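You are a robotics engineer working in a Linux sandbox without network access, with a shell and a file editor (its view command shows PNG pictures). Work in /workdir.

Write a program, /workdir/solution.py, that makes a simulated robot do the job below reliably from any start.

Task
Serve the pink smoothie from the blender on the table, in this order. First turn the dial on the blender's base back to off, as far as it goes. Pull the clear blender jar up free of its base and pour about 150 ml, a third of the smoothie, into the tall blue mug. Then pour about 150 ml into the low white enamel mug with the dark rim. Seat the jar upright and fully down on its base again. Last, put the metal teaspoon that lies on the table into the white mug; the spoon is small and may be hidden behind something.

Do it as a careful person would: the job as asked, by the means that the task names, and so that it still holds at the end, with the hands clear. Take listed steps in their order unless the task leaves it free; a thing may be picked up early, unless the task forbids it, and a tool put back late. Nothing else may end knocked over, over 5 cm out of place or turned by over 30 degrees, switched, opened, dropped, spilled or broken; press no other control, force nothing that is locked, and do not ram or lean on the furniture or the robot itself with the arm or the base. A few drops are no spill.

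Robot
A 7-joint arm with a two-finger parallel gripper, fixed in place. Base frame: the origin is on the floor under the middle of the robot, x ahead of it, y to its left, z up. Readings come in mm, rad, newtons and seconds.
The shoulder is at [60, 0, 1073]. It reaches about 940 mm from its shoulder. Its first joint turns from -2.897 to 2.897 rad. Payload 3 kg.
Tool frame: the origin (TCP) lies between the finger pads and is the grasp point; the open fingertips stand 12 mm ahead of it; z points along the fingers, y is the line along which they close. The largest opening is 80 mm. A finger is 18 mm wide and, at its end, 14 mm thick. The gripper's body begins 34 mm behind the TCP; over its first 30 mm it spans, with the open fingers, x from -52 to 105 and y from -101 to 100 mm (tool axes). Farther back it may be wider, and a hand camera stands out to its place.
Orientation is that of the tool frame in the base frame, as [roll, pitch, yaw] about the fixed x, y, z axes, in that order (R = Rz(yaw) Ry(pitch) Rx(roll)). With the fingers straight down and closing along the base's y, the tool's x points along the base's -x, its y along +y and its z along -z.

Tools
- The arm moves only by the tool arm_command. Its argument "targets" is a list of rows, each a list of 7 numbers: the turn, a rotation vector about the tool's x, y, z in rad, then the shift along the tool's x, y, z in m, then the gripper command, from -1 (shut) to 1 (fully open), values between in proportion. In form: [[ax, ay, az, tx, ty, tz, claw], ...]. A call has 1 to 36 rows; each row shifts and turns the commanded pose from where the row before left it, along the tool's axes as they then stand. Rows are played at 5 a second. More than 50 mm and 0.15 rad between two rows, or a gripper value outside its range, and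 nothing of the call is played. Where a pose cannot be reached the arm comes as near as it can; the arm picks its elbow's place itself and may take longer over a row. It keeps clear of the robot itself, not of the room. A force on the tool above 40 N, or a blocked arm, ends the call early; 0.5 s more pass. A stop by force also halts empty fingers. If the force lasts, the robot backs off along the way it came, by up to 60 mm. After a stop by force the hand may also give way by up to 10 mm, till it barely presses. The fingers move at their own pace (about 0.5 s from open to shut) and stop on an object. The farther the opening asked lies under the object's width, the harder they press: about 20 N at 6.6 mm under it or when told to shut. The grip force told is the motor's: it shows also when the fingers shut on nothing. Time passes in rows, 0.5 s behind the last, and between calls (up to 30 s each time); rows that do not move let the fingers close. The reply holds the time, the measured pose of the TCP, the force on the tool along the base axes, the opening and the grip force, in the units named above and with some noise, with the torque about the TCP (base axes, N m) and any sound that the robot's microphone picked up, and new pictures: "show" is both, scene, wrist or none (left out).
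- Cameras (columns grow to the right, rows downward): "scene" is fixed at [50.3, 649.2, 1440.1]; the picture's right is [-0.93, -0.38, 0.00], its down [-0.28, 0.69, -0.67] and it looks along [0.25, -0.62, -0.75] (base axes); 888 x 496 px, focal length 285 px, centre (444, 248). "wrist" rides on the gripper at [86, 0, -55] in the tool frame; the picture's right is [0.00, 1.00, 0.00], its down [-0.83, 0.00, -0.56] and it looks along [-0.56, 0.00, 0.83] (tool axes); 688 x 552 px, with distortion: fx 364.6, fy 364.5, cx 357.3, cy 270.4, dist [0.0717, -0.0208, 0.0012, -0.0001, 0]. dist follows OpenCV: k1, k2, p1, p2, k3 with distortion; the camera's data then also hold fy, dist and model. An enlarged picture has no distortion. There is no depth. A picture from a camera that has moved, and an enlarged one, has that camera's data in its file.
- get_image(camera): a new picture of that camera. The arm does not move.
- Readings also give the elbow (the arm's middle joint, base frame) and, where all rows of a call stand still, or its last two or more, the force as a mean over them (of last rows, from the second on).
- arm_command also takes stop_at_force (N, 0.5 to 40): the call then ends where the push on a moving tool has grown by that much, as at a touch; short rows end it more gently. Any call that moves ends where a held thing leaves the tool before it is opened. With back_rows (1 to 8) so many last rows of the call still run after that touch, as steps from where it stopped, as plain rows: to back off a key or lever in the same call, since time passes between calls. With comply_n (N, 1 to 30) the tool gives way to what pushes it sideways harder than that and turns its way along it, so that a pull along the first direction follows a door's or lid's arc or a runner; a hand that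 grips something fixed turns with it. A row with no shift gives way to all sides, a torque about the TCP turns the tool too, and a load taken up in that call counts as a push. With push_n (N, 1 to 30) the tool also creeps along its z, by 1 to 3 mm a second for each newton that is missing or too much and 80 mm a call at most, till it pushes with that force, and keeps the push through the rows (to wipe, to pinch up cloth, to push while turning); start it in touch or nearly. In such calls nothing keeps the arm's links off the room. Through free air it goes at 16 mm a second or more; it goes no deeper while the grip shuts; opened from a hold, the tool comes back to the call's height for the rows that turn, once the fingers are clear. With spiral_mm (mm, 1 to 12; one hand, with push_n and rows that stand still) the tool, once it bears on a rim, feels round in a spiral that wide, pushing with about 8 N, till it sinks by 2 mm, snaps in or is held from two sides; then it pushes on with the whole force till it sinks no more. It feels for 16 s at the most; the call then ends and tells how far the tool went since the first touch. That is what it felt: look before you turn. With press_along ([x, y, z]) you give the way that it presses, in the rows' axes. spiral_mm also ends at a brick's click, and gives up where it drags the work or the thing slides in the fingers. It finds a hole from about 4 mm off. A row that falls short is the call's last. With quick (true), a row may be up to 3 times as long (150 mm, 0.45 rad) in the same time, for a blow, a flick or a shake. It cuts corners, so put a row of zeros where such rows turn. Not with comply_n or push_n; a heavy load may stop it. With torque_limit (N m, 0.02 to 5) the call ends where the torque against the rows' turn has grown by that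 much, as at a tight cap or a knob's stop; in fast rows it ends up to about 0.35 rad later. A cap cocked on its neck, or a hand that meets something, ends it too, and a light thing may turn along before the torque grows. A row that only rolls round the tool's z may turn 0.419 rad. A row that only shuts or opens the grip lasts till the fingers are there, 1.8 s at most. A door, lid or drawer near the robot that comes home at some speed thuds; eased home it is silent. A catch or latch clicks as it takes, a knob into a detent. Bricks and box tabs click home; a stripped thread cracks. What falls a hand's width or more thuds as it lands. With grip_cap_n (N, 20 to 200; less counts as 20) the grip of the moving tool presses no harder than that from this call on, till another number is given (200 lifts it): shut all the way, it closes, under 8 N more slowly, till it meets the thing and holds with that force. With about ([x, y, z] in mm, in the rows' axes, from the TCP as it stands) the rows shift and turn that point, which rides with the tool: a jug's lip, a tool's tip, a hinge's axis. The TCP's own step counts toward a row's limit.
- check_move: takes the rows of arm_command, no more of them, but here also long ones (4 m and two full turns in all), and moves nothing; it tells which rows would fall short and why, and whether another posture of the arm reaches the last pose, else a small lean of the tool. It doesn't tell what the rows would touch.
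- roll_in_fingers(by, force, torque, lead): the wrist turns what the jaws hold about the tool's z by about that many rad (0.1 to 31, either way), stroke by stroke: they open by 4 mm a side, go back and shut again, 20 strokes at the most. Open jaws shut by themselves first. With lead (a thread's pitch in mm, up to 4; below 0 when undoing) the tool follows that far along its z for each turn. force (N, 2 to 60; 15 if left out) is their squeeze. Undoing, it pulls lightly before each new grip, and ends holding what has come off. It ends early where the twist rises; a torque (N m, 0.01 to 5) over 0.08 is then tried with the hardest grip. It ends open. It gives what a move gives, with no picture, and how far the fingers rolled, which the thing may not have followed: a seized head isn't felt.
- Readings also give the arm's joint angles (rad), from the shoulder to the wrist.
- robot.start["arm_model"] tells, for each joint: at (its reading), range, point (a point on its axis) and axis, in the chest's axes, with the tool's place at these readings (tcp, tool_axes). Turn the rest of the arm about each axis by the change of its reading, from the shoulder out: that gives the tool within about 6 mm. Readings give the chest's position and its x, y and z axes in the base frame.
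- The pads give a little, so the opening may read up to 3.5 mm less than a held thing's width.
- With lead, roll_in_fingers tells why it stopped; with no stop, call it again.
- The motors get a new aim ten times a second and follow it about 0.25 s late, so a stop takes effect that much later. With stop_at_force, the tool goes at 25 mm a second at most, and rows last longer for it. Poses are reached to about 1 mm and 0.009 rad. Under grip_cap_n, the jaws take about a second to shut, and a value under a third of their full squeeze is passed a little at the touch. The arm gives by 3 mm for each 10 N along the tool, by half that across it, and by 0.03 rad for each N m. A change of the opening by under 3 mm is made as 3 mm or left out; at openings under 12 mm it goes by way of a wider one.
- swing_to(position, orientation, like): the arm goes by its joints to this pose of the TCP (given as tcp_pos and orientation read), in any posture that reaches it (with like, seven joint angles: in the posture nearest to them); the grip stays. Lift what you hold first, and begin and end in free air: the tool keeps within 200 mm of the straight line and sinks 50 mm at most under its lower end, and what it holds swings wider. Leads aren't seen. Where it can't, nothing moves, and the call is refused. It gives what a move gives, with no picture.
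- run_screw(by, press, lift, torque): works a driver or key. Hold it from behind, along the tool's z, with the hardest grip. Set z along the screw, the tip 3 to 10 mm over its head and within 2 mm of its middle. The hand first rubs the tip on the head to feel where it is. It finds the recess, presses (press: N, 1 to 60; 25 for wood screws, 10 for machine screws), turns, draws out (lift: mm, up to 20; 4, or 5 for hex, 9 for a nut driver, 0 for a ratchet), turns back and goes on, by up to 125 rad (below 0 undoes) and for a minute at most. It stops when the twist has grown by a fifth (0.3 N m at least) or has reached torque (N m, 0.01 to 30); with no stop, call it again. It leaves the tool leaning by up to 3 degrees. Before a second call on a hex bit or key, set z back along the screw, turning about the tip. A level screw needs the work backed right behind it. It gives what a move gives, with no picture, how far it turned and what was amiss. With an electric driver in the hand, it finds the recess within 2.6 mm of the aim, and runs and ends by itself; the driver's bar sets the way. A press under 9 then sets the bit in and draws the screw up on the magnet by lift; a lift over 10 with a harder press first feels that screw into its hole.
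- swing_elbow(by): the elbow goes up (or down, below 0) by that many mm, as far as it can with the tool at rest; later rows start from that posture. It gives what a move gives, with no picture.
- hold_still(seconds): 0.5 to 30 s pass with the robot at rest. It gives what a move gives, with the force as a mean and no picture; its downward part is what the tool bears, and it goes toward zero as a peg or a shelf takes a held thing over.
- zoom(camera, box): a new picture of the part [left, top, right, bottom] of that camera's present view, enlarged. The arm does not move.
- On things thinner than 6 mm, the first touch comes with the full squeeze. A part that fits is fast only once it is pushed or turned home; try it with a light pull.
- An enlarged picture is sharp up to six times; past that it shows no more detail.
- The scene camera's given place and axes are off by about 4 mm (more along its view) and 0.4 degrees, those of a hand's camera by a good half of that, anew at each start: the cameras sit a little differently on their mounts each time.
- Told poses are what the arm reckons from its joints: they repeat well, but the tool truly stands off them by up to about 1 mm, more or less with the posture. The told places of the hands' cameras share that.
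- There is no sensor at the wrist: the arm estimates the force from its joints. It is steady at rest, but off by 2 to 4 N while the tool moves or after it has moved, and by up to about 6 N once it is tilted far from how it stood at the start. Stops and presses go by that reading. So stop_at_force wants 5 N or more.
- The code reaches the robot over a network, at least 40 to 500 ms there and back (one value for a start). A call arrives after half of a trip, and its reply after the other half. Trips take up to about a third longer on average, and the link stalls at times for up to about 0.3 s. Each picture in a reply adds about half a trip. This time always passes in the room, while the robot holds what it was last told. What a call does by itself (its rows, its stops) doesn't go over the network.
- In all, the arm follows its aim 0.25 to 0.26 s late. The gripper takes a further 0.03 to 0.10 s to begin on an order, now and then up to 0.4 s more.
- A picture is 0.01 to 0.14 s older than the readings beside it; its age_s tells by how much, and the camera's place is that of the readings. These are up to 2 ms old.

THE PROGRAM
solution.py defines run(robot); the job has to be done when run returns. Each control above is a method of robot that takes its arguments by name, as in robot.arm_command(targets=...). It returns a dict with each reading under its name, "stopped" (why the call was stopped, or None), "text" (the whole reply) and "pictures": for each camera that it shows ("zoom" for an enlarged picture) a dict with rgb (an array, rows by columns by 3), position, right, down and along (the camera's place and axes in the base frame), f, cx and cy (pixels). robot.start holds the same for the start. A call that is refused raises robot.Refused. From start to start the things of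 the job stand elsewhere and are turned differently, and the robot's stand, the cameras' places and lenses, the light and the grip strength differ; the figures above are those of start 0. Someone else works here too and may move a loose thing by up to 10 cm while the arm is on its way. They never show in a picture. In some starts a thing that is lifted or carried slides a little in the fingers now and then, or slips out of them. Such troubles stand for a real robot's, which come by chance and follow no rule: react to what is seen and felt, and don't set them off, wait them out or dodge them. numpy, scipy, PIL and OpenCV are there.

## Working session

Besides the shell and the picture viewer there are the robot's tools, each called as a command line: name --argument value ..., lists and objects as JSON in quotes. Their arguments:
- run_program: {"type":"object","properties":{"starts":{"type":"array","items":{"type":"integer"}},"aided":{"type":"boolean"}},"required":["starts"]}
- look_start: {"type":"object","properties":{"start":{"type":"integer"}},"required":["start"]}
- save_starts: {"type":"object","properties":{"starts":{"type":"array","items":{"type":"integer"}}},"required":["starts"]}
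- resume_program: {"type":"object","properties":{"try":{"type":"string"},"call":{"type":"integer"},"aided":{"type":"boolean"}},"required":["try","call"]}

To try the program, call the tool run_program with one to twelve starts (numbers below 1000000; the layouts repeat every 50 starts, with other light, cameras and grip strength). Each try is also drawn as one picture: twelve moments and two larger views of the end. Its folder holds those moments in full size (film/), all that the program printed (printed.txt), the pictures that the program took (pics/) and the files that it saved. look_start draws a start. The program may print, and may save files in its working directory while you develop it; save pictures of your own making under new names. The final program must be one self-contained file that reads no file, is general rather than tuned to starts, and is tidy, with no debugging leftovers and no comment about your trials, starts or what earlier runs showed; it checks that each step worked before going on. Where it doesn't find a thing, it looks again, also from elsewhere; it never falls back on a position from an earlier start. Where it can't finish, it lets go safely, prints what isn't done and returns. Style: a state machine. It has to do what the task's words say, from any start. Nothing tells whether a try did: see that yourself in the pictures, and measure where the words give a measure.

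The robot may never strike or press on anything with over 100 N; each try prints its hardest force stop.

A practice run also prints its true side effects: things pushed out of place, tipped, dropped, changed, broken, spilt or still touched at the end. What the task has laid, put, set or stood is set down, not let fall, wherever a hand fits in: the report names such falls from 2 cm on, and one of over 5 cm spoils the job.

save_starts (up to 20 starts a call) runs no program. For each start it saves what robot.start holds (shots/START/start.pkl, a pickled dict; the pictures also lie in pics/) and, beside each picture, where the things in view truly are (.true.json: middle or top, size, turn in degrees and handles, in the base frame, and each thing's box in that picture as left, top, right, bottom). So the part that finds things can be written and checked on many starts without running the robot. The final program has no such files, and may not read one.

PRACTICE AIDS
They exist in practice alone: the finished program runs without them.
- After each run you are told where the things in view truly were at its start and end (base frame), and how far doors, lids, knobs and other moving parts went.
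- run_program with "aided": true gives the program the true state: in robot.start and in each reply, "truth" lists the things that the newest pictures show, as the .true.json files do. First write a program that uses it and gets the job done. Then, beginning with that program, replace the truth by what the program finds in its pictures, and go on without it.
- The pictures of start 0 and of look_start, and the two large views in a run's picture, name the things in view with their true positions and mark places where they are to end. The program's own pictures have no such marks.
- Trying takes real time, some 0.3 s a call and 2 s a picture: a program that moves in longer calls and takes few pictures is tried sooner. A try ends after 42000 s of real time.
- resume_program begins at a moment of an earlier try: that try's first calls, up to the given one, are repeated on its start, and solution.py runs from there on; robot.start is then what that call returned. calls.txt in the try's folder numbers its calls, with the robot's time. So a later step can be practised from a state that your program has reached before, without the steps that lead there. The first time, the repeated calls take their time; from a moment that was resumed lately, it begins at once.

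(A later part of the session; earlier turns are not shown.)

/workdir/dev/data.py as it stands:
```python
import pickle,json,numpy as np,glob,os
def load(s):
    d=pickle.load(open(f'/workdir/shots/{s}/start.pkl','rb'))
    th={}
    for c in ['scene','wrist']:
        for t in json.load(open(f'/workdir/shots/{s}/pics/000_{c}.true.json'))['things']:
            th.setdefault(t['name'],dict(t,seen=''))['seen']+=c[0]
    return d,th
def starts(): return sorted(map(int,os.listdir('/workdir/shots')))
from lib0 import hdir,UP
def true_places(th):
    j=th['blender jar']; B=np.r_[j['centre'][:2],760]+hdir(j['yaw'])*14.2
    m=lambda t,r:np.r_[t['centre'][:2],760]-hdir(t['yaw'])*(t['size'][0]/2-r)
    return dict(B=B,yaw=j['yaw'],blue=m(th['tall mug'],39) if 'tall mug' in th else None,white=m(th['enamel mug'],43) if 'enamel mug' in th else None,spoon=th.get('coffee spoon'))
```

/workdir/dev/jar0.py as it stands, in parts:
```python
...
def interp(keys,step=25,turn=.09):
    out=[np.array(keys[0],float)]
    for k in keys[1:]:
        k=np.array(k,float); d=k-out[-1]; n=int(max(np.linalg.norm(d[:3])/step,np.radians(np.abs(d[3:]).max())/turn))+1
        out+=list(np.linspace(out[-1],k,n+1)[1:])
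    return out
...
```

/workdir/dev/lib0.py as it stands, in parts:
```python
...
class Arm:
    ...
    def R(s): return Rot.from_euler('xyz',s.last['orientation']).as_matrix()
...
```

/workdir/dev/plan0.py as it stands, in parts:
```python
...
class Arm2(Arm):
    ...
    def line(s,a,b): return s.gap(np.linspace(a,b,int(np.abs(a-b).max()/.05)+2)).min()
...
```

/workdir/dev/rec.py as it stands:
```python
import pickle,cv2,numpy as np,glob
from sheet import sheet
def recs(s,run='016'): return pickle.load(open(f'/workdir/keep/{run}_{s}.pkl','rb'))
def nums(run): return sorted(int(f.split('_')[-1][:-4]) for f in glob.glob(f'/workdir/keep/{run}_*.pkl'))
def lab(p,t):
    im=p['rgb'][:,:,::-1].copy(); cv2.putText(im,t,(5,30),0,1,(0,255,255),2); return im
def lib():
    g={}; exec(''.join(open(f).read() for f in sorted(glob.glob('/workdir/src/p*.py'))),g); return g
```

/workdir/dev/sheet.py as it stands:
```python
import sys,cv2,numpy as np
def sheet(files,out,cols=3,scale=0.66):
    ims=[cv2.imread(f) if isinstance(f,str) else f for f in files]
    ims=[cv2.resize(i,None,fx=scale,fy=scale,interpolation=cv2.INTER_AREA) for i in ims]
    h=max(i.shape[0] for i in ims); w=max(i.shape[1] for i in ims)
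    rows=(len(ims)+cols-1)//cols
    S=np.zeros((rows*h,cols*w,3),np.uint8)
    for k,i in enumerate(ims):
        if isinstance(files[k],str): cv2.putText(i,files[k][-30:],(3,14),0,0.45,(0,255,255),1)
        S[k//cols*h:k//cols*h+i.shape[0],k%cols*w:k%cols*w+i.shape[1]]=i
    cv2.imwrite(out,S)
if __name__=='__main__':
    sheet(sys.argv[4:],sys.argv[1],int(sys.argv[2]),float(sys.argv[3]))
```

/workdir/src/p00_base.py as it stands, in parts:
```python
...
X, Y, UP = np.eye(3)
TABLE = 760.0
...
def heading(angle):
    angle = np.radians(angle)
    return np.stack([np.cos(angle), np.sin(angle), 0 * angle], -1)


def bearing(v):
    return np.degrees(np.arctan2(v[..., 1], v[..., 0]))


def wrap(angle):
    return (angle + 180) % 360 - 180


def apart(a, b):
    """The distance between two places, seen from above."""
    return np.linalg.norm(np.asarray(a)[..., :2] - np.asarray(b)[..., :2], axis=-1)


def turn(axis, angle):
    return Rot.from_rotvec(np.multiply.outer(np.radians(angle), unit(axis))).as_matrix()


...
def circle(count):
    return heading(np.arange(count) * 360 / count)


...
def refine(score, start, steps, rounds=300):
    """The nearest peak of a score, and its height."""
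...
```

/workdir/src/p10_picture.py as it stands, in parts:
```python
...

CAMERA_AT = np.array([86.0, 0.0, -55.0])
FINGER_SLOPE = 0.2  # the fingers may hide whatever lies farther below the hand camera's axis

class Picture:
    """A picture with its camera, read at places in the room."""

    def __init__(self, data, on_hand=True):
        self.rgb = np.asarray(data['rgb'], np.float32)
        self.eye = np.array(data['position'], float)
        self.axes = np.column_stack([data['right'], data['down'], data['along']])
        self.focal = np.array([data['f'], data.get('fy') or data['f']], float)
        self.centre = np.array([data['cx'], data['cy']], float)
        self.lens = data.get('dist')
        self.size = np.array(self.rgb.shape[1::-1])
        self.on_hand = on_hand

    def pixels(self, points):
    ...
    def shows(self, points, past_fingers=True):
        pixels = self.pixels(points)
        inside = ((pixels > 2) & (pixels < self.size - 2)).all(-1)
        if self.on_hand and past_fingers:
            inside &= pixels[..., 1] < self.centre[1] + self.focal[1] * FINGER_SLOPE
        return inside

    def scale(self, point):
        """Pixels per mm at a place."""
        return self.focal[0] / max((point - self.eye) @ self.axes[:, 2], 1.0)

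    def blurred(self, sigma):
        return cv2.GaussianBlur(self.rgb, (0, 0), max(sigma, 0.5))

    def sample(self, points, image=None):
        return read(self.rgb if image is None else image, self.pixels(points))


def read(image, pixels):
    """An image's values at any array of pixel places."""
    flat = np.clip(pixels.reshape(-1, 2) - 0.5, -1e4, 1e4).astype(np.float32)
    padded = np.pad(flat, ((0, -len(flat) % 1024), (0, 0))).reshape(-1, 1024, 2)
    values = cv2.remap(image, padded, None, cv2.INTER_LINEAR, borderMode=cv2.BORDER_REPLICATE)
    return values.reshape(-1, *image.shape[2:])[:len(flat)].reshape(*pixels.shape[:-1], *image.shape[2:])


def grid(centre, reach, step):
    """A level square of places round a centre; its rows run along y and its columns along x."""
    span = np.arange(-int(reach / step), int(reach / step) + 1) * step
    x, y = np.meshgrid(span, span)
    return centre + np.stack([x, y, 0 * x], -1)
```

View /workdir/tmp/a.jpg

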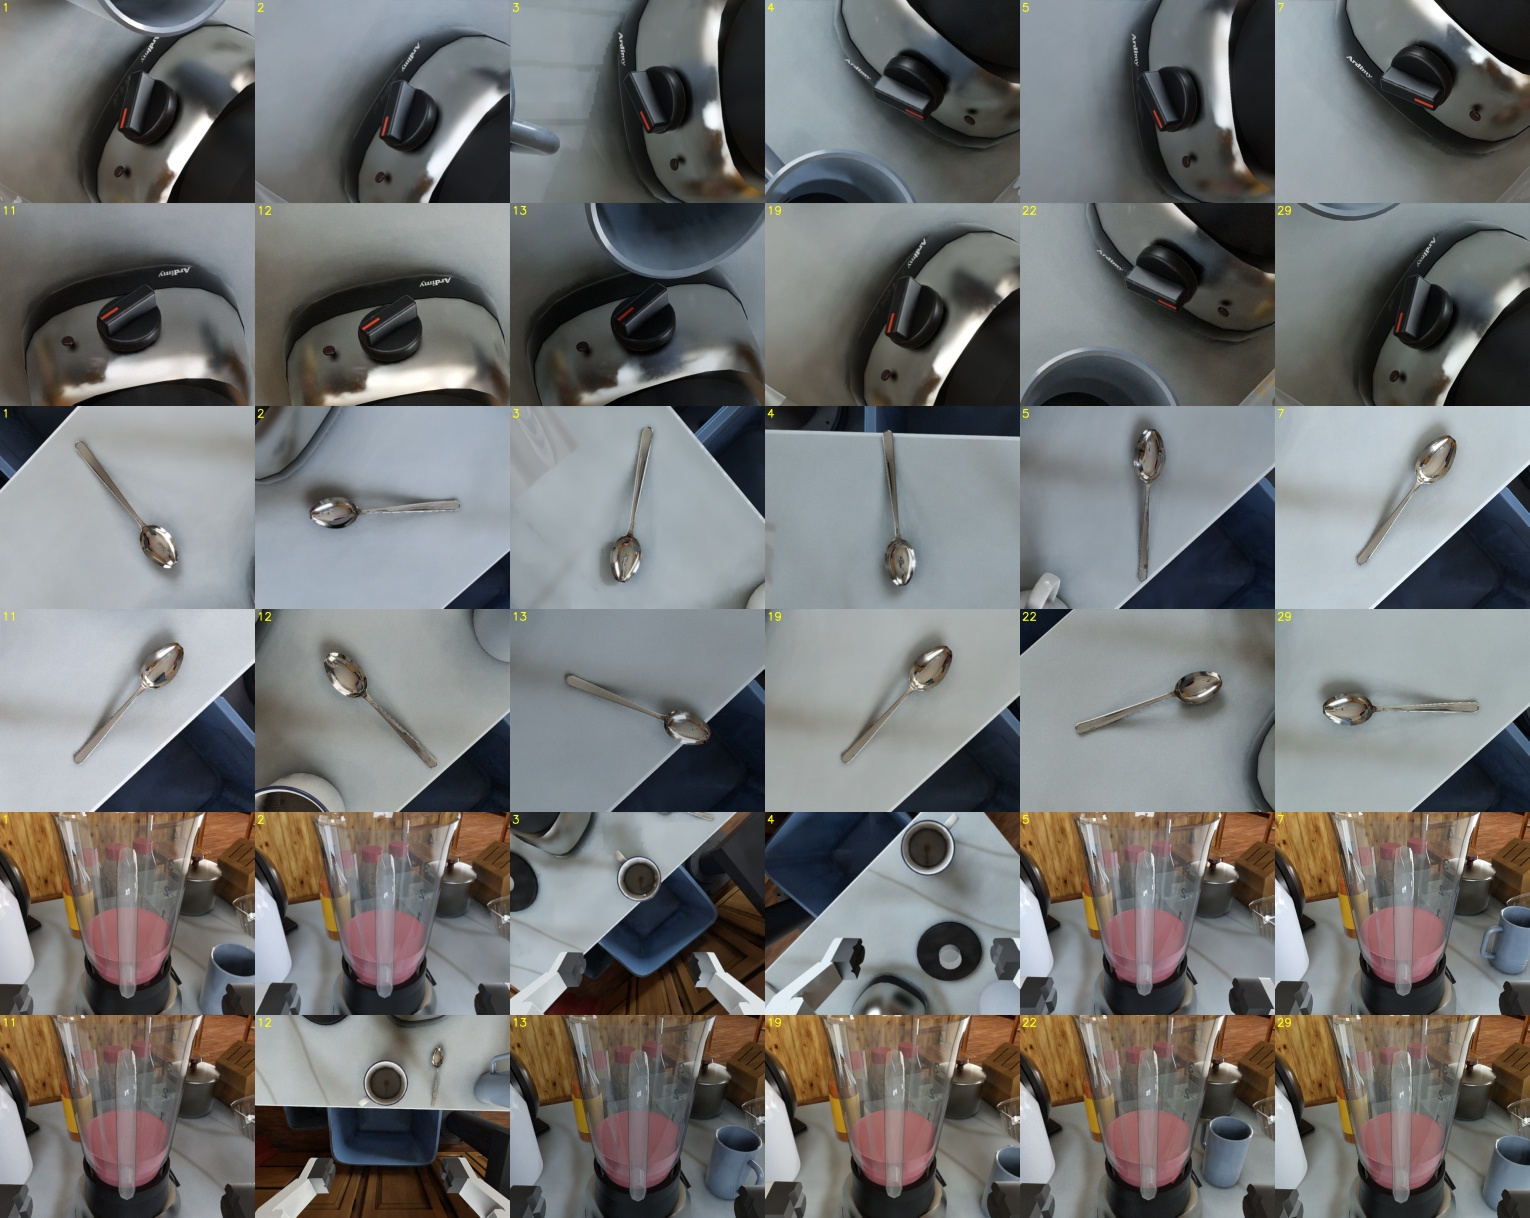

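```bash
cd /workdir/dev; cat > m2.py <<'E'
from rec import *
globals().update(lib())
from data import true_places
acc=[];pw=[];pb=[]
for s in nums('017'):
    D={t:(p,T) for t,p,T in recs(s,'017')}
    p,T=D['spoonz']; P=Picture(p); t=T['coffee spoon']; c=np.r_[t['centre'][:2],768.]
    u,v=np.meshgrid(np.arange(-80,80,.2),np.arange(-20,20,.2))
    acc.append(P.sample(c+u[...,None]*heading(t['yaw'])+v[...,None]*heading(t['yaw']+90)))
    L=true_places(T)
    for n,h,o in (('white',79,pw),('blue',125,pb)):
      for tag in (n+'z','over0'):
        P=Picture(D[tag][0]); a,r=np.meshgrid(np.arange(0,360,1.),np.arange(20,90,.5))
        o.append(P.sample(L[n]+UP*h+heading(a)*r[...,None]))
im=np.vstack(acc[:4]+[np.mean(acc,0)])[:,:,::-1].astype(np.uint8).copy()
for x in range(-70,80,10): cv2.line(im,((x+80)*5,800),((x+80)*5,1000),(0,255,0),1); cv2.putText(im,str(x),((x+80)*5,815),0,.4,(0,0,255))
for y in range(-15,16,5): cv2.line(im,(0,900+y*5),(800,900+y*5),(0,160,0),1)
b=np.hstack([np.vstack(pw[:7]),np.vstack(pb[:7])])[:,:,::-1].astype(np.uint8)
cv2.imwrite('../tmp/a.jpg',np.hstack([im,np.pad(b,((0,20),(0,0),(0,0)))]))
E
python3 m2.py
```

```text
(no output)
```

View /workdir/tmp/a.jpg

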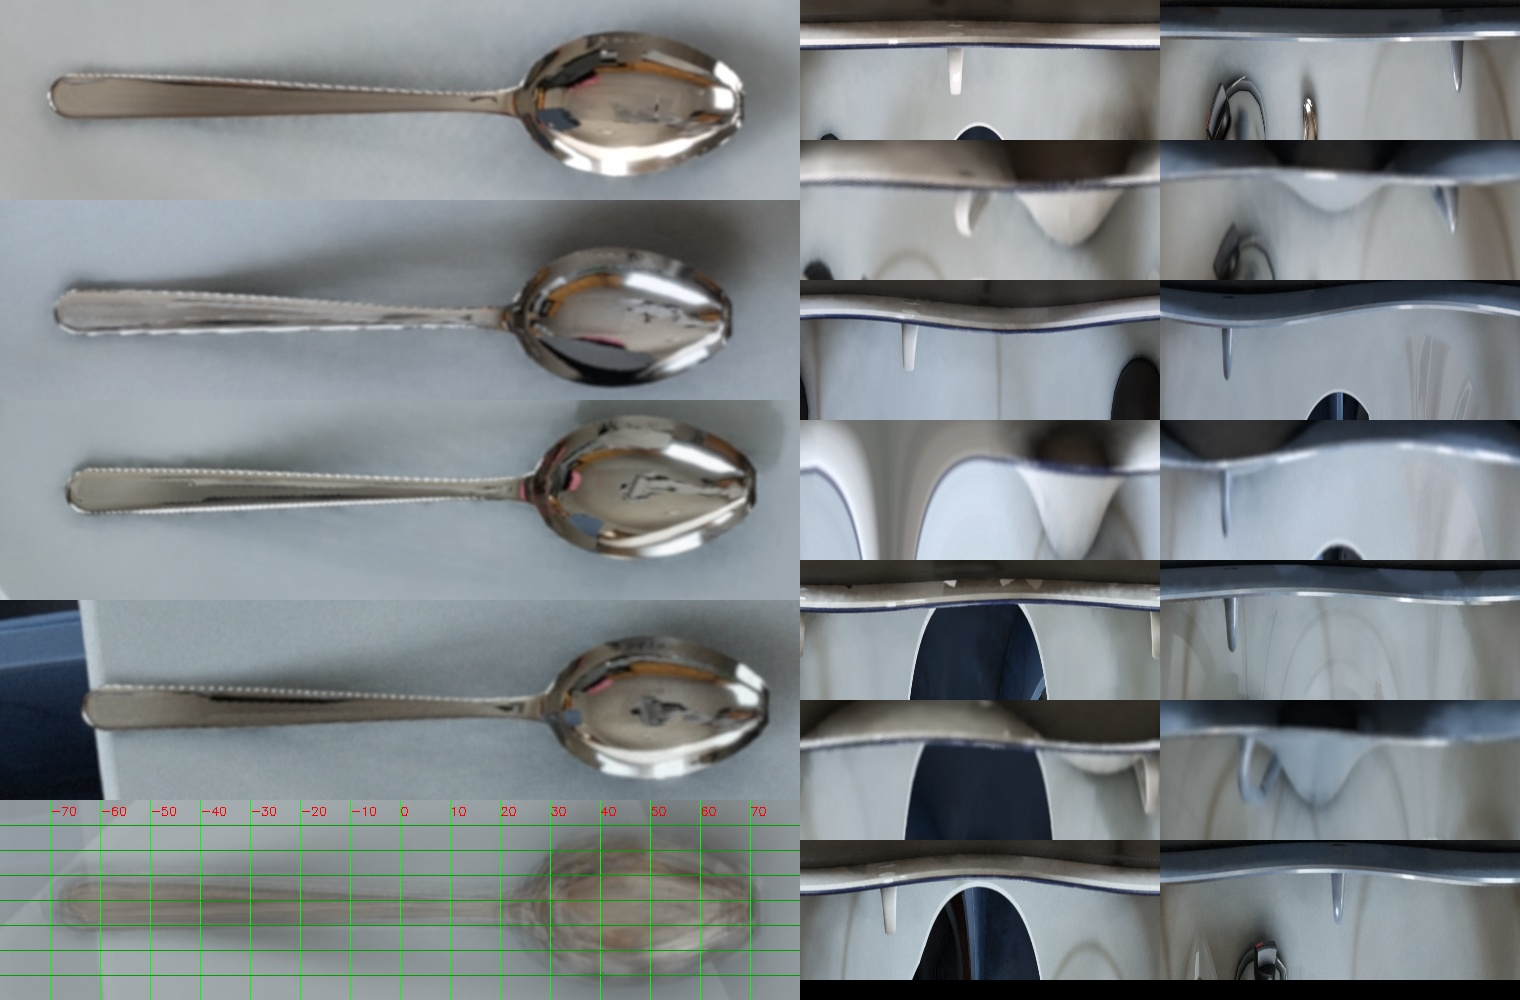

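```bash
cd /workdir/dev; python3 -c "
from rec import *
ims=[]
for s in (1,2,3,4):
    D={t:p for t,p,_ in recs(s,'017')}; im=D['over0']['rgb'][:,:,::-1]; print({k:v for k,v in D['over0'].items() if k in('f','cx','cy','fy','dist')})
    ims+=[cv2.resize(im[350:500,100:250],None,fx=2.5,fy=2.5,interpolation=cv2.INTER_CUBIC),cv2.resize(im[350:500,460:610],None,fx=2.5,fy=2.5,interpolation=cv2.INTER_CUBIC)]
sheet(ims,'../tmp/a.jpg',4,1)"
```

```text
{'f': 364.6, 'cx': 357.3, 'cy': 270.4, 'fy': 364.5, 'dist': array([ 0.0717, -0.0208,  0.0012, -0.0001,  0.    ])}
{'f': 364.6, 'cx': 357.3, 'cy': 270.4, 'fy': 364.5, 'dist': array([ 0.0717, -0.0208,  0.0012, -0.0001,  0.    ])}
{'f': 364.6, 'cx': 357.3, 'cy': 270.4, 'fy': 364.5, 'dist': array([ 0.0717, -0.0208,  0.0012, -0.0001,  0.    ])}
{'f': 364.6, 'cx': 357.3, 'cy': 270.4, 'fy': 364.5, 'dist': array([ 0.0717, -0.0208,  0.0012, -0.0001,  0.    ])}
```

View /workdir/tmp/a.jpg

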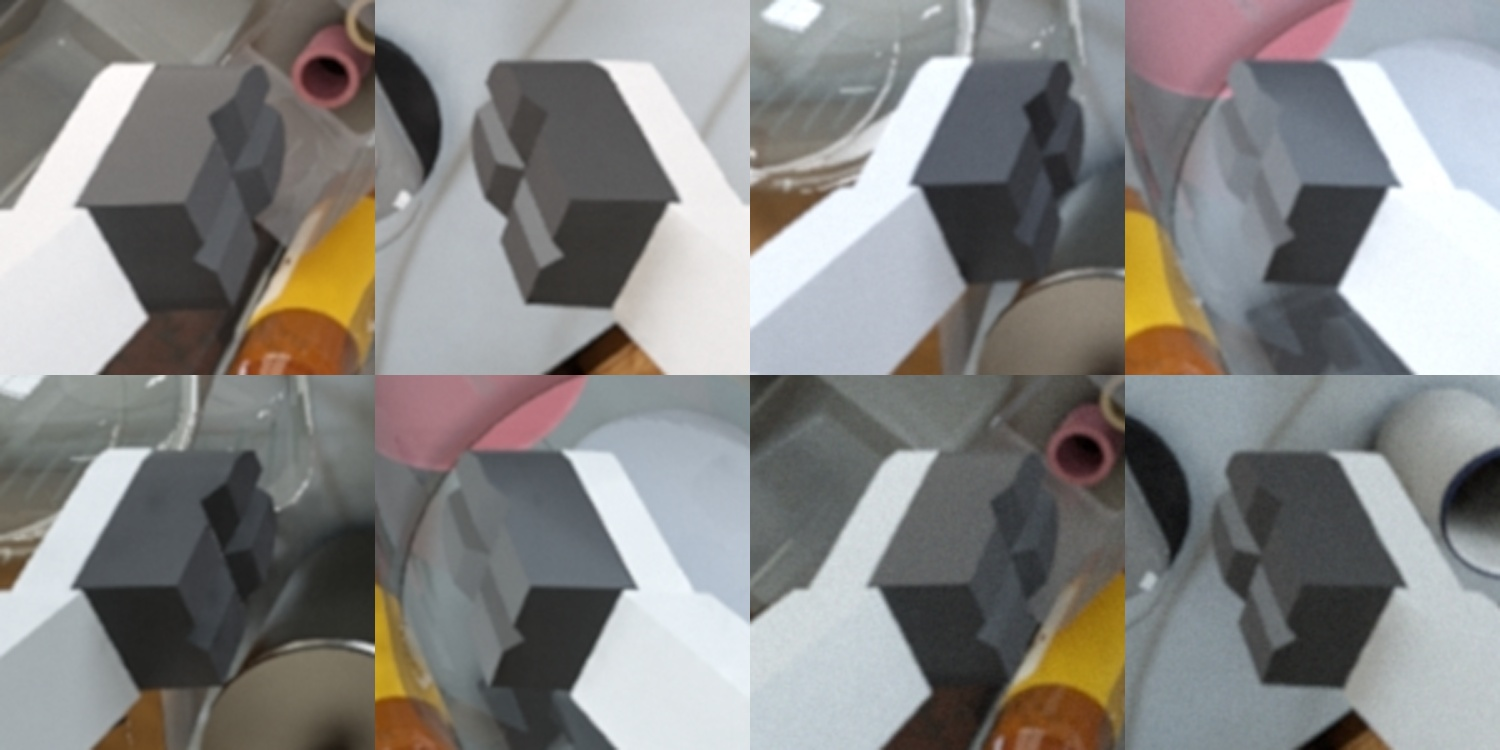

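```bash
cd /workdir/dev; cat > m3.py <<'E'
from rec import *
globals().update(lib())
from data import load,starts
d,_=load(3); P=Picture(d['pictures']['wrist']); p=np.array(d['tcp_pos']); R=Rot.from_euler('xyz',d['orientation']).as_matrix()
print((P.eye-p)@R, (R.T@P.axes).round(4))
from scipy.optimize import least_squares
def back(px,k,val):
    f=lambda v:np.insert(v,k,val); r=least_squares(lambda v:P.pixels(p+R@f(v))-px,[-50,0] if k==0 else [0,-50]); return f(r.x)
for px,k,v in (((160,380),0,9),((130,434),0,9),((135.2,436),2,-6),((156,475.2),2,-6)): print(back(np.array(px),k,v).round(2))
def fit(d,SEAM):
    P=Picture(d['pictures']['wrist']); p=np.array(d['tcp_pos']); R=Rot.from_euler('xyz',d['orientation']).as_matrix()
    seam=np.concatenate([np.linspace(a,b,10) for a,b in SEAM])+Y*d['grip_width']/2
    def score(off,g,w):
        t=0
        for m in (1,-1):
            v=[P.sample(p+((seam+Y*s)*[1,m,1]-off[...,None,:])@R.T,g) for s in (w,-w)]
            t=t+np.sqrt(np.clip(v[0]-v[1],0,None)).mean(-1)
        return t/2
    g=np.log(P.blurred(1).mean(-1)+10)
    G=np.array(list(product(np.arange(-7,7.1,.7),repeat=3))); o=G[score(G,g,.6).argmax()]
    return refine(lambda v:score(v,g,.3),o,[.4]*3)
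import sys
SEAM=np.array(eval(sys.argv[1]))
r=[fit(load(s)[0],SEAM) for s in starts()]; o=np.array([x for x,_ in r]); print(o.mean(0),o.std(0),np.round([s for _,s in r],2)); print(o[:6].round(1))
E
python3 m3.py "[[(9,11,10),(9,11,-5)],[(8,10,-6),(-8,10,-6)]]"
```

```text
[ 85.50799861   0.14210069 -53.72915392] [[-0.0014 -0.8267 -0.5626]
 [ 1.     -0.0017  0.    ]
 [-0.001  -0.5627  0.8267]]
[  9.   -50.16   9.27]
[  9.   -50.03  -5.2 ]
[  9.47 -48.36  -6.  ]
[ -6.74 -48.62  -6.  ]
[ 2.43945474 -0.06157736 -2.68531114] [2.5495247  1.86701771 2.41376371] [0.75 0.76 0.43 0.76 0.77 0.44 0.83 0.79 0.75 0.82 0.74 0.64 0.7  0.78
 0.8  0.84 0.78 0.76 0.7  0.77 0.77 0.76 0.79 0.78 0.79 0.81 0.76 0.78
 0.83 0.82 0.87 0.8  0.73 0.86 0.82 0.78]
[[ 2.2 -0.5 -2.5]
 [ 0.9  0.7 -1.7]
 [ 0.5  2.6 -2.8]
 [ 4.9  2.4 -3.5]
 [ 6.9 -1.2 -4.2]
 [-3.5 -5.3 -3.7]]
```

```bash
cd /workdir/dev; python3 -c "
from rec import *
globals().update(lib())
from data import load
for s in range(8):
    d,_=load(s); P=Picture(d['pictures']['wrist']); p=np.array(d['tcp_pos']); R=Rot.from_euler('xyz',d['orientation']).as_matrix()
    print(((P.eye-p)@R).round(1), (R.T@P.axes)[:,2].round(4),d['grip_width'])
for s in (50,150):
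  for t,pic,x in recs(s):
    if x and t in('shut','over blue','white end'): P=Picture(pic); print(s,((P.eye-x[2])@x[3]).round(1),(x[3].T@P.axes)[:,2].round(4))
"; python3 m3.py "[[(9,10.1,8),(9,10.1,-4)],[(8,8.5,-6),(-6,8.5,-6)]]"
```

```text
[ 85.9  -0.4 -54.2] [-5.621e-01  2.000e-04  8.271e-01] 80.0
[ 86.   -0.3 -54.1] [-0.563  -0.0009  0.8264] 80.0
[ 85.4   0.  -54. ] [-0.5628  0.0009  0.8265] 80.1
[ 85.5   0.1 -53.7] [-0.5626  0.      0.8267] 79.9
[ 85.6   0.5 -54.3] [-0.5634  0.0011  0.8262] 80.0
[ 85.1   0.  -52.8] [-5.626e-01  4.000e-04  8.268e-01] 80.1
[ 85.8  -0.3 -54. ] [-5.626e-01  3.000e-04  8.267e-01] 80.0
[ 85.9   0.2 -54.3] [-0.5617 -0.001   0.8273] 79.9
50 [ 85.4  -0.2 -55. ] [-0.5629 -0.0015  0.8266]
50 [ 85.   -0.1 -54.9] [-0.5616  0.0016  0.8275]
50 [ 85.2  -0.1 -54.3] [-5.631e-01  2.000e-04  8.265e-01]
50 [ 85.   -0.  -54.7] [-5.615e-01 -4.000e-04  8.274e-01]
150 [ 85.3   0.4 -54.8] [-0.5624  0.0028  0.8269]
150 [ 85.1   0.2 -54.5] [-5.615e-01  6.000e-04  8.275e-01]
150 [ 85.1   0.5 -54.8] [-0.5623  0.0019  0.8268]
150 [ 85.    0.4 -54.6] [-0.5627  0.0016  0.8267]
[ 85.50799861   0.14210069 -53.72915392] [[-0.0014 -0.8267 -0.5626]
 [ 1.     -0.0017  0.    ]
 [-0.001  -0.5627  0.8267]]
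[  9.   -50.16   9.27]
[  9.   -50.03  -5.2 ]
[  9.47 -48.36  -6.  ]
[ -6.74 -48.62  -6.  ]
[ 1.30142478  0.10045532 -1.39514099] [2.50307114 1.87697263 2.56520342] [0.77 0.78 0.75 0.79 0.79 0.46 0.86 0.83 0.78 0.84 0.77 0.67 0.73 0.8
 0.83 0.86 0.81 0.8  0.71 0.79 0.79 0.78 0.82 0.82 0.82 0.84 0.8  0.81
 0.86 0.85 0.89 0.82 0.76 0.89 0.85 0.8 ]
[[ 0.7 -0.5 -1. ]
 [-0.5  0.7 -0.3]
 [ 7.1 -2.5 -6.7]
 [ 3.5  2.4 -2. ]
 [ 5.3 -1.2 -2.6]
 [-1.3  5.9 -4.6]]
```

```bash
cd /workdir/dev; sed -i 's/np.arange(-7,7.1,.7)/np.arange(-10,10.1,.8)/' m3.py; python3 m3.py "[[(9,9.1,9),(9,9.1,-5)],[(8,7.6,-6),(-7,7.6,-6)]]" | tail -9
```

```text
[-0.0282305  -0.02012164 -0.62870113] [2.52843401 1.59142973 2.82563579] [0.77 0.78 0.75 0.79 0.79 0.81 0.85 0.82 0.78 0.84 0.77 0.67 0.72 0.8
 0.82 0.86 0.8  0.79 0.71 0.79 0.79 0.77 0.82 0.81 0.81 0.84 0.79 0.81
 0.86 0.85 0.89 0.82 0.76 0.89 0.85 0.8 ]
[[-0.8 -0.4 -0.1]
 [-2.1  0.7  0.6]
 [ 5.5 -2.4 -5.7]
 [ 1.9  2.3 -1.1]
 [ 3.7 -1.2 -1.7]
 [ 4.4  1.5 -8.8]]
```

```bash
cd /workdir/src; python3 - <<'E'
s=open('p10_picture.py').read()
s=s.replace('''CAMERA_AT = np.array([86.0, 0.0, -55.0])
''','''CAMERA_AT = np.array([85.6, 0.0, -54.6])
CAMERA_AXES = turn(Y, -34.23) @ turn(UP, 90)
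''')
s=s.replace('''    def __init__(self, data, on_hand=True):
        self.rgb = np.asarray(data['rgb'], np.float32)
        self.eye = np.array(data['position'], float)
        self.axes = np.column_stack([data['right'], data['down'], data['along']])
''','''    def __init__(self, data, on_hand=True, mount_error=(0, 0, 0)):
        self.rgb = np.asarray(data['rgb'], np.float32)
        self.axes = np.column_stack([data['right'], data['down'], data['along']])
        facing = self.axes @ CAMERA_AXES.T
        self.tool = data['position'] - facing @ CAMERA_AT, facing
        self.eye = data['position'] + facing @ mount_error
''')
s+='''def mount_error(picture, opening):
    """How far the hand camera sits off its told place, from the seams between the dark pads and the white fingers."""
    at, facing = picture.tool
    seam = np.vstack([np.linspace((9, 9.1, 9), (9, 9.1, -5), 10), np.linspace((8, 7.6, -6), (-7, 7.6, -6), 10)])
    seam = seam + Y * opening / 2
    light = np.log(picture.blurred(1).mean(-1) + 10)

    def score(error, gap=0.3):
        white, dark = (np.vstack([seam + Y * s, (seam + Y * s) * [1, -1, 1]]) for s in (gap, -gap))
        white, dark = (picture.sample(at + (side - error[..., None, :]) @ facing.T, light) for side in (white, dark))
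        return np.sqrt(np.maximum(white - dark, 0)).mean(-1)

    errors = np.array(list(product(np.arange(-10, 10.1, 0.8), repeat=3)))
    error, quality = refine(score, errors[score(errors, 0.6).argmax()], [0.4] * 3)
    return error if quality > 0.5 else np.zeros(3)


'''
open('p10_picture.py','w').write(s)
E
cat > p40_find.py <<'E'
# ---------------------------------------------------------------- finding things

@dataclass
class Mug:
    name: str
    height: float
    radius: float
    at: np.ndarray = None
    handle: float = None

    @property
    def top(self):
        return self.at + UP * self.height


def ramp(value, low, high):
    return np.clip((value - low) / (high - low), 0, 1)


def peaks(places, scores, least, spacing=50, count=3):
    """The best places that lie apart from each other, with their scores."""
    found, scores = [], scores.copy()
    while len(found) < count and len(scores) and scores.max() > least:
        k = scores.argmax()
        found.append((places[k], scores[k]))
        scores[apart(places, places[k]) < spacing] = -np.inf
    return found


def pinkness(rgb):
    red, green, blue = np.moveaxis(rgb, -1, 0)
    depth = (red - green) / (red + 10)
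    hue = (blue - green) / np.maximum(red - green, 5)
    return ramp(depth, 0.06, 0.22) * ramp(depth, 0.65, 0.55) * ramp(hue, -0.3, -0.1) * ramp(red, 40, 70)


def spot_smoothie(picture):
    """Rough places of the blender, by the pink in its jar."""
    places = grid(UP * (TABLE + 185), 1000, 6)
    pink = picture.sample(places, pinkness(picture.blurred(1))) * picture.shows(places, past_fingers=False)
    score = 1.4 * cv2.blur(pink, (13, 13)) - 1.4 * cv2.blur(pink, (45, 45))
    score[apart(places, UP) < 250] = 0
    return [(at - UP * 185, s) for at, s in peaks(places.reshape(-1, 3), score.ravel(), 0.4, 120)]


def fit_smoothie(pictures, near, reach=30):
    """The axis of the upright jar and the level in it, from the smoothie's outline; also the fit's quality."""
    maps = [pinkness(p.blurred(0.7 * p.scale(near + UP * 190))) for p in pictures]

    def score(guess, gap=0.8):
        level = guess[..., 2:]
        axis = guess * [1, 1, 0] + UP * (TABLE + SEAT)
        total = 0
        for picture, pink in zip(pictures, maps):
            away = bearing(near - picture.eye)
            ways = heading(away + np.r_[np.linspace(-75, 75, 15), [-100, 100] * 3])
            height = np.concatenate([level.repeat(15, -1), level * np.repeat([0.9, 0.8, 0.7], 2)], -1)[..., None]
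            inner, outer = (picture.sample(axis[..., None, :] + UP * height + ways * (bore(height) + s), pink)
                            for s in (-gap, gap))
            total = total + np.sqrt(np.maximum(inner - outer, 0)).mean(-1)
        return total / len(pictures)

    guesses = np.array([grid(near * [1, 1, 0] + UP * level, reach, 2.5) for level in np.arange(20, 100, 2.5)])
    guesses = guesses.reshape(-1, 3)
    best, quality = refine(score, guesses[score(guesses, 2.5).argmax()], [1.5] * 3)
    return np.r_[best[:2], TABLE], best[2], quality


def rim_score(picture, mug, near, gap):
    """A function that tells how much places look like the middle of this mug's rim."""
    colour = np.log(picture.blurred(0.4 * gap * picture.scale(near)) + 12)
    light, blue = colour.mean(-1), colour[..., 2] - colour[..., 0]
    layers = np.dstack([light, blue - np.median(blue[light > np.percentile(light, 60)])])
    ways = circle(32)

    def score(centres):
        def ring(radius):
            return np.moveaxis(picture.sample(centres[..., None, :] + ways * radius, layers), -1, 0)

        if mug.name == 'white':
            inner, rim, outer = ring(41.7 - 1.5 - gap), ring(41.7), ring(41.7 + 1.5 + gap)
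            votes = (ramp(inner[0] - rim[0], 0.03, 0.3) * ramp(rim[1] - inner[1], 0, 0.08)
                     * (0.6 + 0.4 * ramp(outer[0] - rim[0], 0, 0.2)))
            return votes.mean(-1)
        wall, inner, rim, outer = ring(30), ring(34.6 - gap), ring(36.8), ring(39 + gap)
        votes = ramp(rim[0] - inner[0], 0.02, 0.2) + ramp(np.abs(rim - outer).sum(0), 0.03, 0.2)
        return votes.mean(-1) / 2 * ramp(np.median(wall[1], -1), 0.02, 0.12) * ramp(rim[1].mean(-1), 0, 0.06)

    return score


def spot_mug(picture, mug, near, reach, least=0.4):
    """Places where the mug may stand, the likeliest first, with the quality of each."""
    near = near + UP * mug.height
    gap = max(1.0, 1.2 / picture.scale(near))
    places = grid(near, reach, 2.5).reshape(-1, 3)
    places = places[picture.shows(places)]
    rough, fine = rim_score(picture, mug, near, gap + 1), rim_score(picture, mug, near, gap)
    scores = np.concatenate([rough(part) for part in np.array_split(places, len(places) // 8000 + 1)])
    found = [refine(lambda xy: fine(np.r_[xy, near[2]]), at[:2], [1, 1]) for at, _ in peaks(places, scores, 0.25)]
    return sorted([(np.r_[xy, TABLE], s) for xy, s in found if s > least], key=lambda f: -f[1])


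def find_handle(picture, mug):
    """The way that a mug's handle points, from a view from above; None if that is unclear."""
    ways = np.arange(0, 360, 2.0)
    spokes = mug.top - UP * 15 + heading(ways)[:, None] * np.linspace(8, 26, 7)[:, None] + heading(ways)[:, None] * mug.radius
    colour = np.log(picture.blurred(picture.scale(mug.top)) + 12)
    middle, left, right = (picture.sample(spokes + heading(ways + 90)[:, None] * s, colour) for s in (0, 10, -10))
    stands_out = np.minimum(np.abs(middle - left).sum(-1), np.abs(middle - right).sum(-1))
    score = np.percentile(stands_out, 30, axis=1)
    best = ways[score.argmax()]
    return best if score.max() > 1.5 * score[np.abs(wrap(ways - best)) > 25].max() else None


SPOON_BOWL = 46.5  # from the spoon's middle to that of its bowl


def spoon_outline(grow=0.0):
    """Points round the spoon's handle and round its bowl; x runs from the middle toward the bowl."""
    x = np.linspace(-65, 18, 12)
    side = np.column_stack([x, np.interp(x, (-65, -45, 18), (4.5, 4.3, 2.0)) + grow, 0 * x])
    handle = np.vstack([side, side * [1, -1, 1], [(-69.5 - grow, 0, 0)] * 2])
    return handle, X * SPOON_BOWL + heading(np.linspace(-150, 150, 21)) * [23 + grow, 14.3 + grow, 0]


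def spot_spoon(picture, near, reach, least=0.2):
    """Places where the spoon may lie, each with the way its bowl points and a quality."""
    places = grid(near + UP * 8, reach, 1.5)
    view = picture.sample(places, picture.blurred(0.5 * picture.scale(near)))
    table = cv2.medianBlur(view.astype(np.uint8), 35).astype(np.float32)
    odd = np.log(view + 12) - np.log(table + 12)
    odd = ramp(np.abs(odd).max(-1) + 1.5 * np.abs(odd[..., 0] - odd[..., 2]), 0.08, 0.3).astype(np.float32)
    odd = np.where(picture.shows(places) & (table.mean(-1) > 60), odd, np.float32(0.5))

    def share(points, way):
        kernel = np.zeros((113, 113), np.float32)
        column, row = np.round((points @ turn(UP, way).T)[:, :2] / 1.5).astype(int).T + 56
        np.add.at(kernel, (row, column), 1 / len(points))
        return cv2.filter2D(odd, -1, kernel, borderType=cv2.BORDER_REPLICATE)

    ways = np.arange(0, 360, 4.0)
    (handle, bowl), (by_handle, by_bowl) = spoon_outline(-2), spoon_outline(7)
    bowl = np.vstack([bowl, spoon_outline(-7)[1]])
    scores = np.array([np.maximum(share(handle, w) - share(by_handle, w), 0)
                       * np.maximum(share(bowl, w) - share(by_bowl, w), 0) for w in ways]) ** 0.5
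    guesses = np.dstack([places[..., :2], ways[scores.argmax(0)]]).reshape(-1, 3)
    return [(np.r_[g[:2], TABLE], g[2], s) for g, s in peaks(guesses, scores.max(0).ravel(), least, 70)]


def fit_spoon(picture, at, way):
    """The spoon's place and way, by its outline in a close view; also the fit's quality."""
    colour = np.log(picture.blurred(0.4 * picture.scale(at)) + 12)
    rings = [np.vstack(spoon_outline(grow)) + UP * 8 for grow in (-1.0, 1.0, 3.0)]

    def score(guess):
        inner, outer, farther = (picture.sample(np.r_[guess[:2], TABLE] + ring @ turn(UP, guess[2]).T, colour)
                                 for ring in rings)
        return ramp(np.abs(inner - outer).max(-1) - np.abs(outer - farther).max(-1), -0.1, 0.25).mean()

    best, quality = max((refine(score, [*(at + heading(way) * s)[:2], way], [1.5, 1.5, 1.5]) for s in (-3, 0, 3)),
                        key=lambda fit: fit[1])
    return np.r_[best[:2], TABLE], best[2], quality


E
cat > p35_jar.py <<'E'
# ---------------------------------------------------------------- the blender

SEAT = 135.0  # the height of the jar's foot over the table


def bore(height):
    return np.interp(height, (0, 55, 105, 165, 195, 223), (46.5, 57, 60, 63, 64, 71))


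E
cd ../dev; cat > v1.py <<'E'
from rec import *
import time
globals().update(lib())
from data import true_places
np.set_printoptions(suppress=True,precision=1,linewidth=200)
for s in nums('017'):
    D={t:(p,T) for t,p,T in recs(s,'017')}; T=D['scene'][1]; L=true_places(T)
    err=mount_error(Picture(D['over0'][0]),80); e2=mount_error(Picture(D['blue'][0]),80)
    o=f'{s:2d} mount {err} {e2-err}'
    for E in (np.zeros(3),err):
        o+='\n   '
        P=lambda t:Picture(D[t][0],True,E)
        for mug in (Mug('blue',125,39),Mug('white',79,43)):
            f=spot_mug(P(mug.name+'z'),mug,L[mug.name],60)
            if f:
                mug.at=f[0][0]; h=find_handle(P(mug.name+'z'),mug); th=T['tall mug' if mug.name=='blue' else 'enamel mug']['yaw']
                o+=f' {mug.name} {(f[0][0]-L[mug.name])[:2]} {f[0][1]:.2f} h {h is not None and wrap(h-th)}'
            else: o+=' none'
        c=np.r_[L['spoon']['centre'][:2],760]; f=spot_spoon(P('spoonz'),c,100); at,way,q=fit_spoon(P('spoonz'),*f[0][:2])
        o+=f" spoon {(at-c)[:2]} {wrap(way-L['spoon']['yaw']):.1f} {f[0][2]:.2f} {q:.2f}"
        at,lv,q=fit_smoothie([P(t) for t in ('over0z','over-65z','dialB')],L['B'],15); o+=f" jar {(at-L['B'])[:2]} {lv:.1f} {q:.2f}"
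        at,lv,q=fit_smoothie([P('sidez')],L['B'],15); o+=f" {(at-L['B'])[:2]} {lv:.1f} {q:.2f}"
    print(o)
E
time python3 v1.py
```

```text
 1 mount [-1.7  0.2  1.1] [-0.   0.1  0. ]
    blue [-1.1 -2.7] 0.88 h 5.0 white [1.6 1.7] 0.50 h 3.0 spoon [-0.4  0.6] 0.2 0.90 0.88 jar [-0.5 -1. ] 67.1 0.71 [ 0.3 -1.2] 68.1 0.73
    blue [-0.5 -0.4] 0.92 h 3.0 white [-0.3  0.6] 0.87 h 1.0 spoon [ 0.4 -0.1] 0.3 0.91 0.87 jar [ 0.1 -0.3] 66.3 0.74 [ 0.3 -1.4] 67.0 0.73
 2 mount [ 5.2 -2.2 -5.1] [ 0. -0.  0.]
    blue [-0.  3.] 0.95 h -2.0 white [-2.6 -2.1] 1.00 h False spoon [-3.9  0.9] 0.6 0.70 0.76 jar [1.7 4.5] 64.9 0.44 [ 4.1 -4.3] 61.6 0.63
    blue [1.  0.8] 0.98 h -2.0 white [1.3 0.4] 0.54 h False spoon [0.1 0.7] 0.4 0.70 0.82 jar [0.8 0.6] 67.6 0.53 [ 1.8 -1. ] 65.4 0.63
 3 mount [ 1.8  2.4 -0.3] [0.1 0.  0. ]
    blue [ 2.7 -2.5] 0.98 h -1.0 white [2.  1.6] 0.82 h -4.0 spoon [ 2.3 -1.2] 0.2 0.83 0.83 jar [ 1.1 -3.3] 66.1 0.55 [-15. -15.] 20.0 0.00
    blue [ 0.1 -1.3] 1.00 h -3.0 white [ 1.3 -1.2] 0.72 h -4.0 spoon [ 0.4 -0.2] -0.3 0.84 0.83 jar [-0.9 -1. ] 67.2 0.51 [-15. -15.] 20.0 0.00
 4 mount [ 3.6 -0.5 -1.4] [-0.   0.1  0. ]
    blue [ 2.  -0.1] 0.98 h False white [4.5 0.1] 0.94 h 79.0 spoon [3.9 2.4] -0.6 0.78 0.89 jar [2.6 3.7] 65.3 0.35 [  0. -10.] 62.5 0.00
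    blue [1.1 0.3] 0.98 h False white [3.5 2.3] 0.56 h 81.0 spoon [7.  2.5] -0.5 0.78 0.62 jar [1.2 1.7] 67.3 0.40 [-12.5   2.5] 25.0 0.00
 5 mount [ 3.8  1.7 -7. ] [ 0. -0. -0.]
    blue [1.1 2.9] 0.97 h 170.0 white [-2.2  1.5] 0.91 h False spoon [ 3.2 -1.2] 4.0 0.80 0.49 jar [-1.1 -0.5] 59.5 0.42 [14.8 -2.6] 58.0 0.58
    blue [0.  0.4] 1.00 h 168.0 white [-1.5 -0.4] 0.83 h -4.0 spoon [ 0.8 -2.3] -0.8 0.81 0.61 jar [-0.4  1.8] 66.7 0.55 [2.4 0.2] 64.8 0.61
 7 mount [-1.7 -1.2 -0.3] [-0.   0.1  0.1]
    blue [0.7 0.7] 0.99 h -3.0 white [ 0.7 -2.9] 0.78 h False spoon [-2.2 -1.8] -0.2 0.77 0.82 jar [-1.1  2.1] 67.9 0.48 [-3.2 -5.9] 65.7 0.65
    blue [ 2.  -0.3] 0.97 h -3.0 white [ 1.8 -1.2] 0.82 h False spoon [-0.1 -1.5] -0.1 0.77 0.82 jar [-0.8 -0.1] 67.3 0.47 [-2.3 -7.5] 63.2 0.62
11 mount [ 5.5  5.2 -4.4] [ 0.  0. -0.]
    blue [ 0.1 -2.3] 0.97 h False white [ 1.4 -5.4] 0.52 h False spoon [-1.3 -3.4] -0.2 0.78 0.80 jar [-1.7 -0.2] 73.4 0.36 [ 0.2 -3.5] 68.1 0.69
    blue [-7.3 -0.8] 0.98 h 4.0 white [-4.8 -9.9] 0.44 h False spoon [-8.5 -2.2] -0.1 0.77 0.75 jar [-9.3  4. ] 69.6 0.29 [-3.1  2.1] 73.0 0.69
12 mount [ 2.1 -1.6  1.7] [-0.  0.  0.]
    blue [3.1 1.6] 0.96 h 168.0 white [-0.3  4.7] 0.79 h 2.0 spoon [2.7 3. ] -0.1 0.91 0.84 jar [5.  3.1] 69.6 0.49 [-15. -15.] 20.0 0.00
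    blue [-0.4 -0.6] 0.97 h 166.0 white [1.5 1.9] 0.87 h 2.0 spoon [ 1.4 -2.2] -1.5 0.90 0.61 jar [2.6 1.1] 67.6 0.52 [-15. -15.] 20.0 0.00
13 mount [-2.4 -1.3  0.7] [0.1 0.  0. ]
    blue [1.  1.2] 1.00 h -5.0 white [ 3.6 -1.6] 0.50 h 63.0 spoon [  5.5 -15.1] 1.6 0.58 0.47 jar [-0.6  1.9] 66.0 0.33 [-1.7 -4.2] 65.5 0.59
    blue [-0.9  1.1] 1.00 h -5.0 white [2.5 0.5] 0.78 h 63.0 spoon [ 3.4 -5.2] 1.0 0.61 0.58 jar [-0.4 -0.3] 66.5 0.38 [-2.9 -9.9] 60.7 0.60
19 mount [ 0.  -1.6 -2.6] [ 7.4 -4.8 -4.9]
    blue [ 2.6 -0.1] 0.61 h 4.0 white [ 0.7 -1.8] 0.92 h -3.0 spoon [ 0.8 -2.3] -0.7 0.81 0.81 jar [0.2 0.6] 65.7 0.68 [ 5.  -3.8] 65.8 0.70
    blue [ 2.4 -2.3] 0.64 h 4.0 white [ 1.3 -0.4] 0.52 h -3.0 spoon [1.3 0.1] -0.6 0.85 0.81 jar [ 1.9 -0.9] 67.1 0.70 [ 5.1 -2.1] 64.6 0.69
22 mount [-2.8 -0.4  0.4] [-0.  0.  0.]
    blue [-1.   3.5] 0.88 h -5.0 white [ 0.1 -4.8] 0.53 h -2.0 spoon [-1.9  2.7] 1.1 0.67 0.80 jar [-2.1  2.6] 67.9 0.57 [ 0.6 -1.6] 68.1 0.71
    blue [-0.9  0.7] 0.88 h -5.0 white [-0.9 -1.4] 0.83 h 12.0 spoon [-0.1  0.8] 0.9 0.69 0.81 jar [-0.5  0.6] 66.4 0.57 [ 5.3 -2.5] 63.0 0.65
29 mount [-3.4  0.6  3.6] [0.  0.1 0. ]
    blue [-1.4 -2.8] 1.00 h 4.0 white [ 2.7 -0.2] 0.46 h 6.0 spoon [2.1 0.3] 0.4 0.71 0.80 jar [ 1.1 -1. ] 69.1 0.58 [-1.   1.4] 67.1 0.69
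    blue [-0.7 -1.5] 0.97 h 4.0 white [-0.4  1.6] 0.90 h -2.0 spoon [-0.1  0.8] 0.3 0.70 0.82 jar [1.2 0. ] 66.9 0.66 [ 1.1 -0.1] 64.5 0.69
real	0m30.861s
user	0m30.055s
sys	0m1.185s
```

```bash
cd /workdir/dev; cat > v2.py <<'E'
from rec import *
globals().update(lib())
ims=[]
for s,tag in ((11,'over0'),(19,'over0'),(19,'blue'),(4,'over0'),(5,'over0'),(1,'over0')):
    D={t:p for t,p,_ in recs(s,'017')}; P=Picture(D[tag]); e=mount_error(P,80); at,R=P.tool
    seam = np.vstack([np.linspace((9, 9.1, 9), (9, 9.1, -5), 10), np.linspace((8, 7.6, -6), (-7, 7.6, -6), 10)])+Y*40
    im=cv2.resize(D[tag]['rgb'][:,:,::-1],None,fx=2.5,fy=2.5,interpolation=cv2.INTER_CUBIC)
    for u in P.pixels(at+(np.vstack([seam,seam*[1,-1,1]])-e)@R.T)*2.5: cv2.circle(im,(int(u[0]),int(u[1])),2,(0,255,0),-1)
    ims+=[im[875:1250,250:625],im[875:1250,1150:1525]]
sheet(ims,'../tmp/a.jpg',4,.9)
E
python3 v2.py
```

```text
(no output)
```

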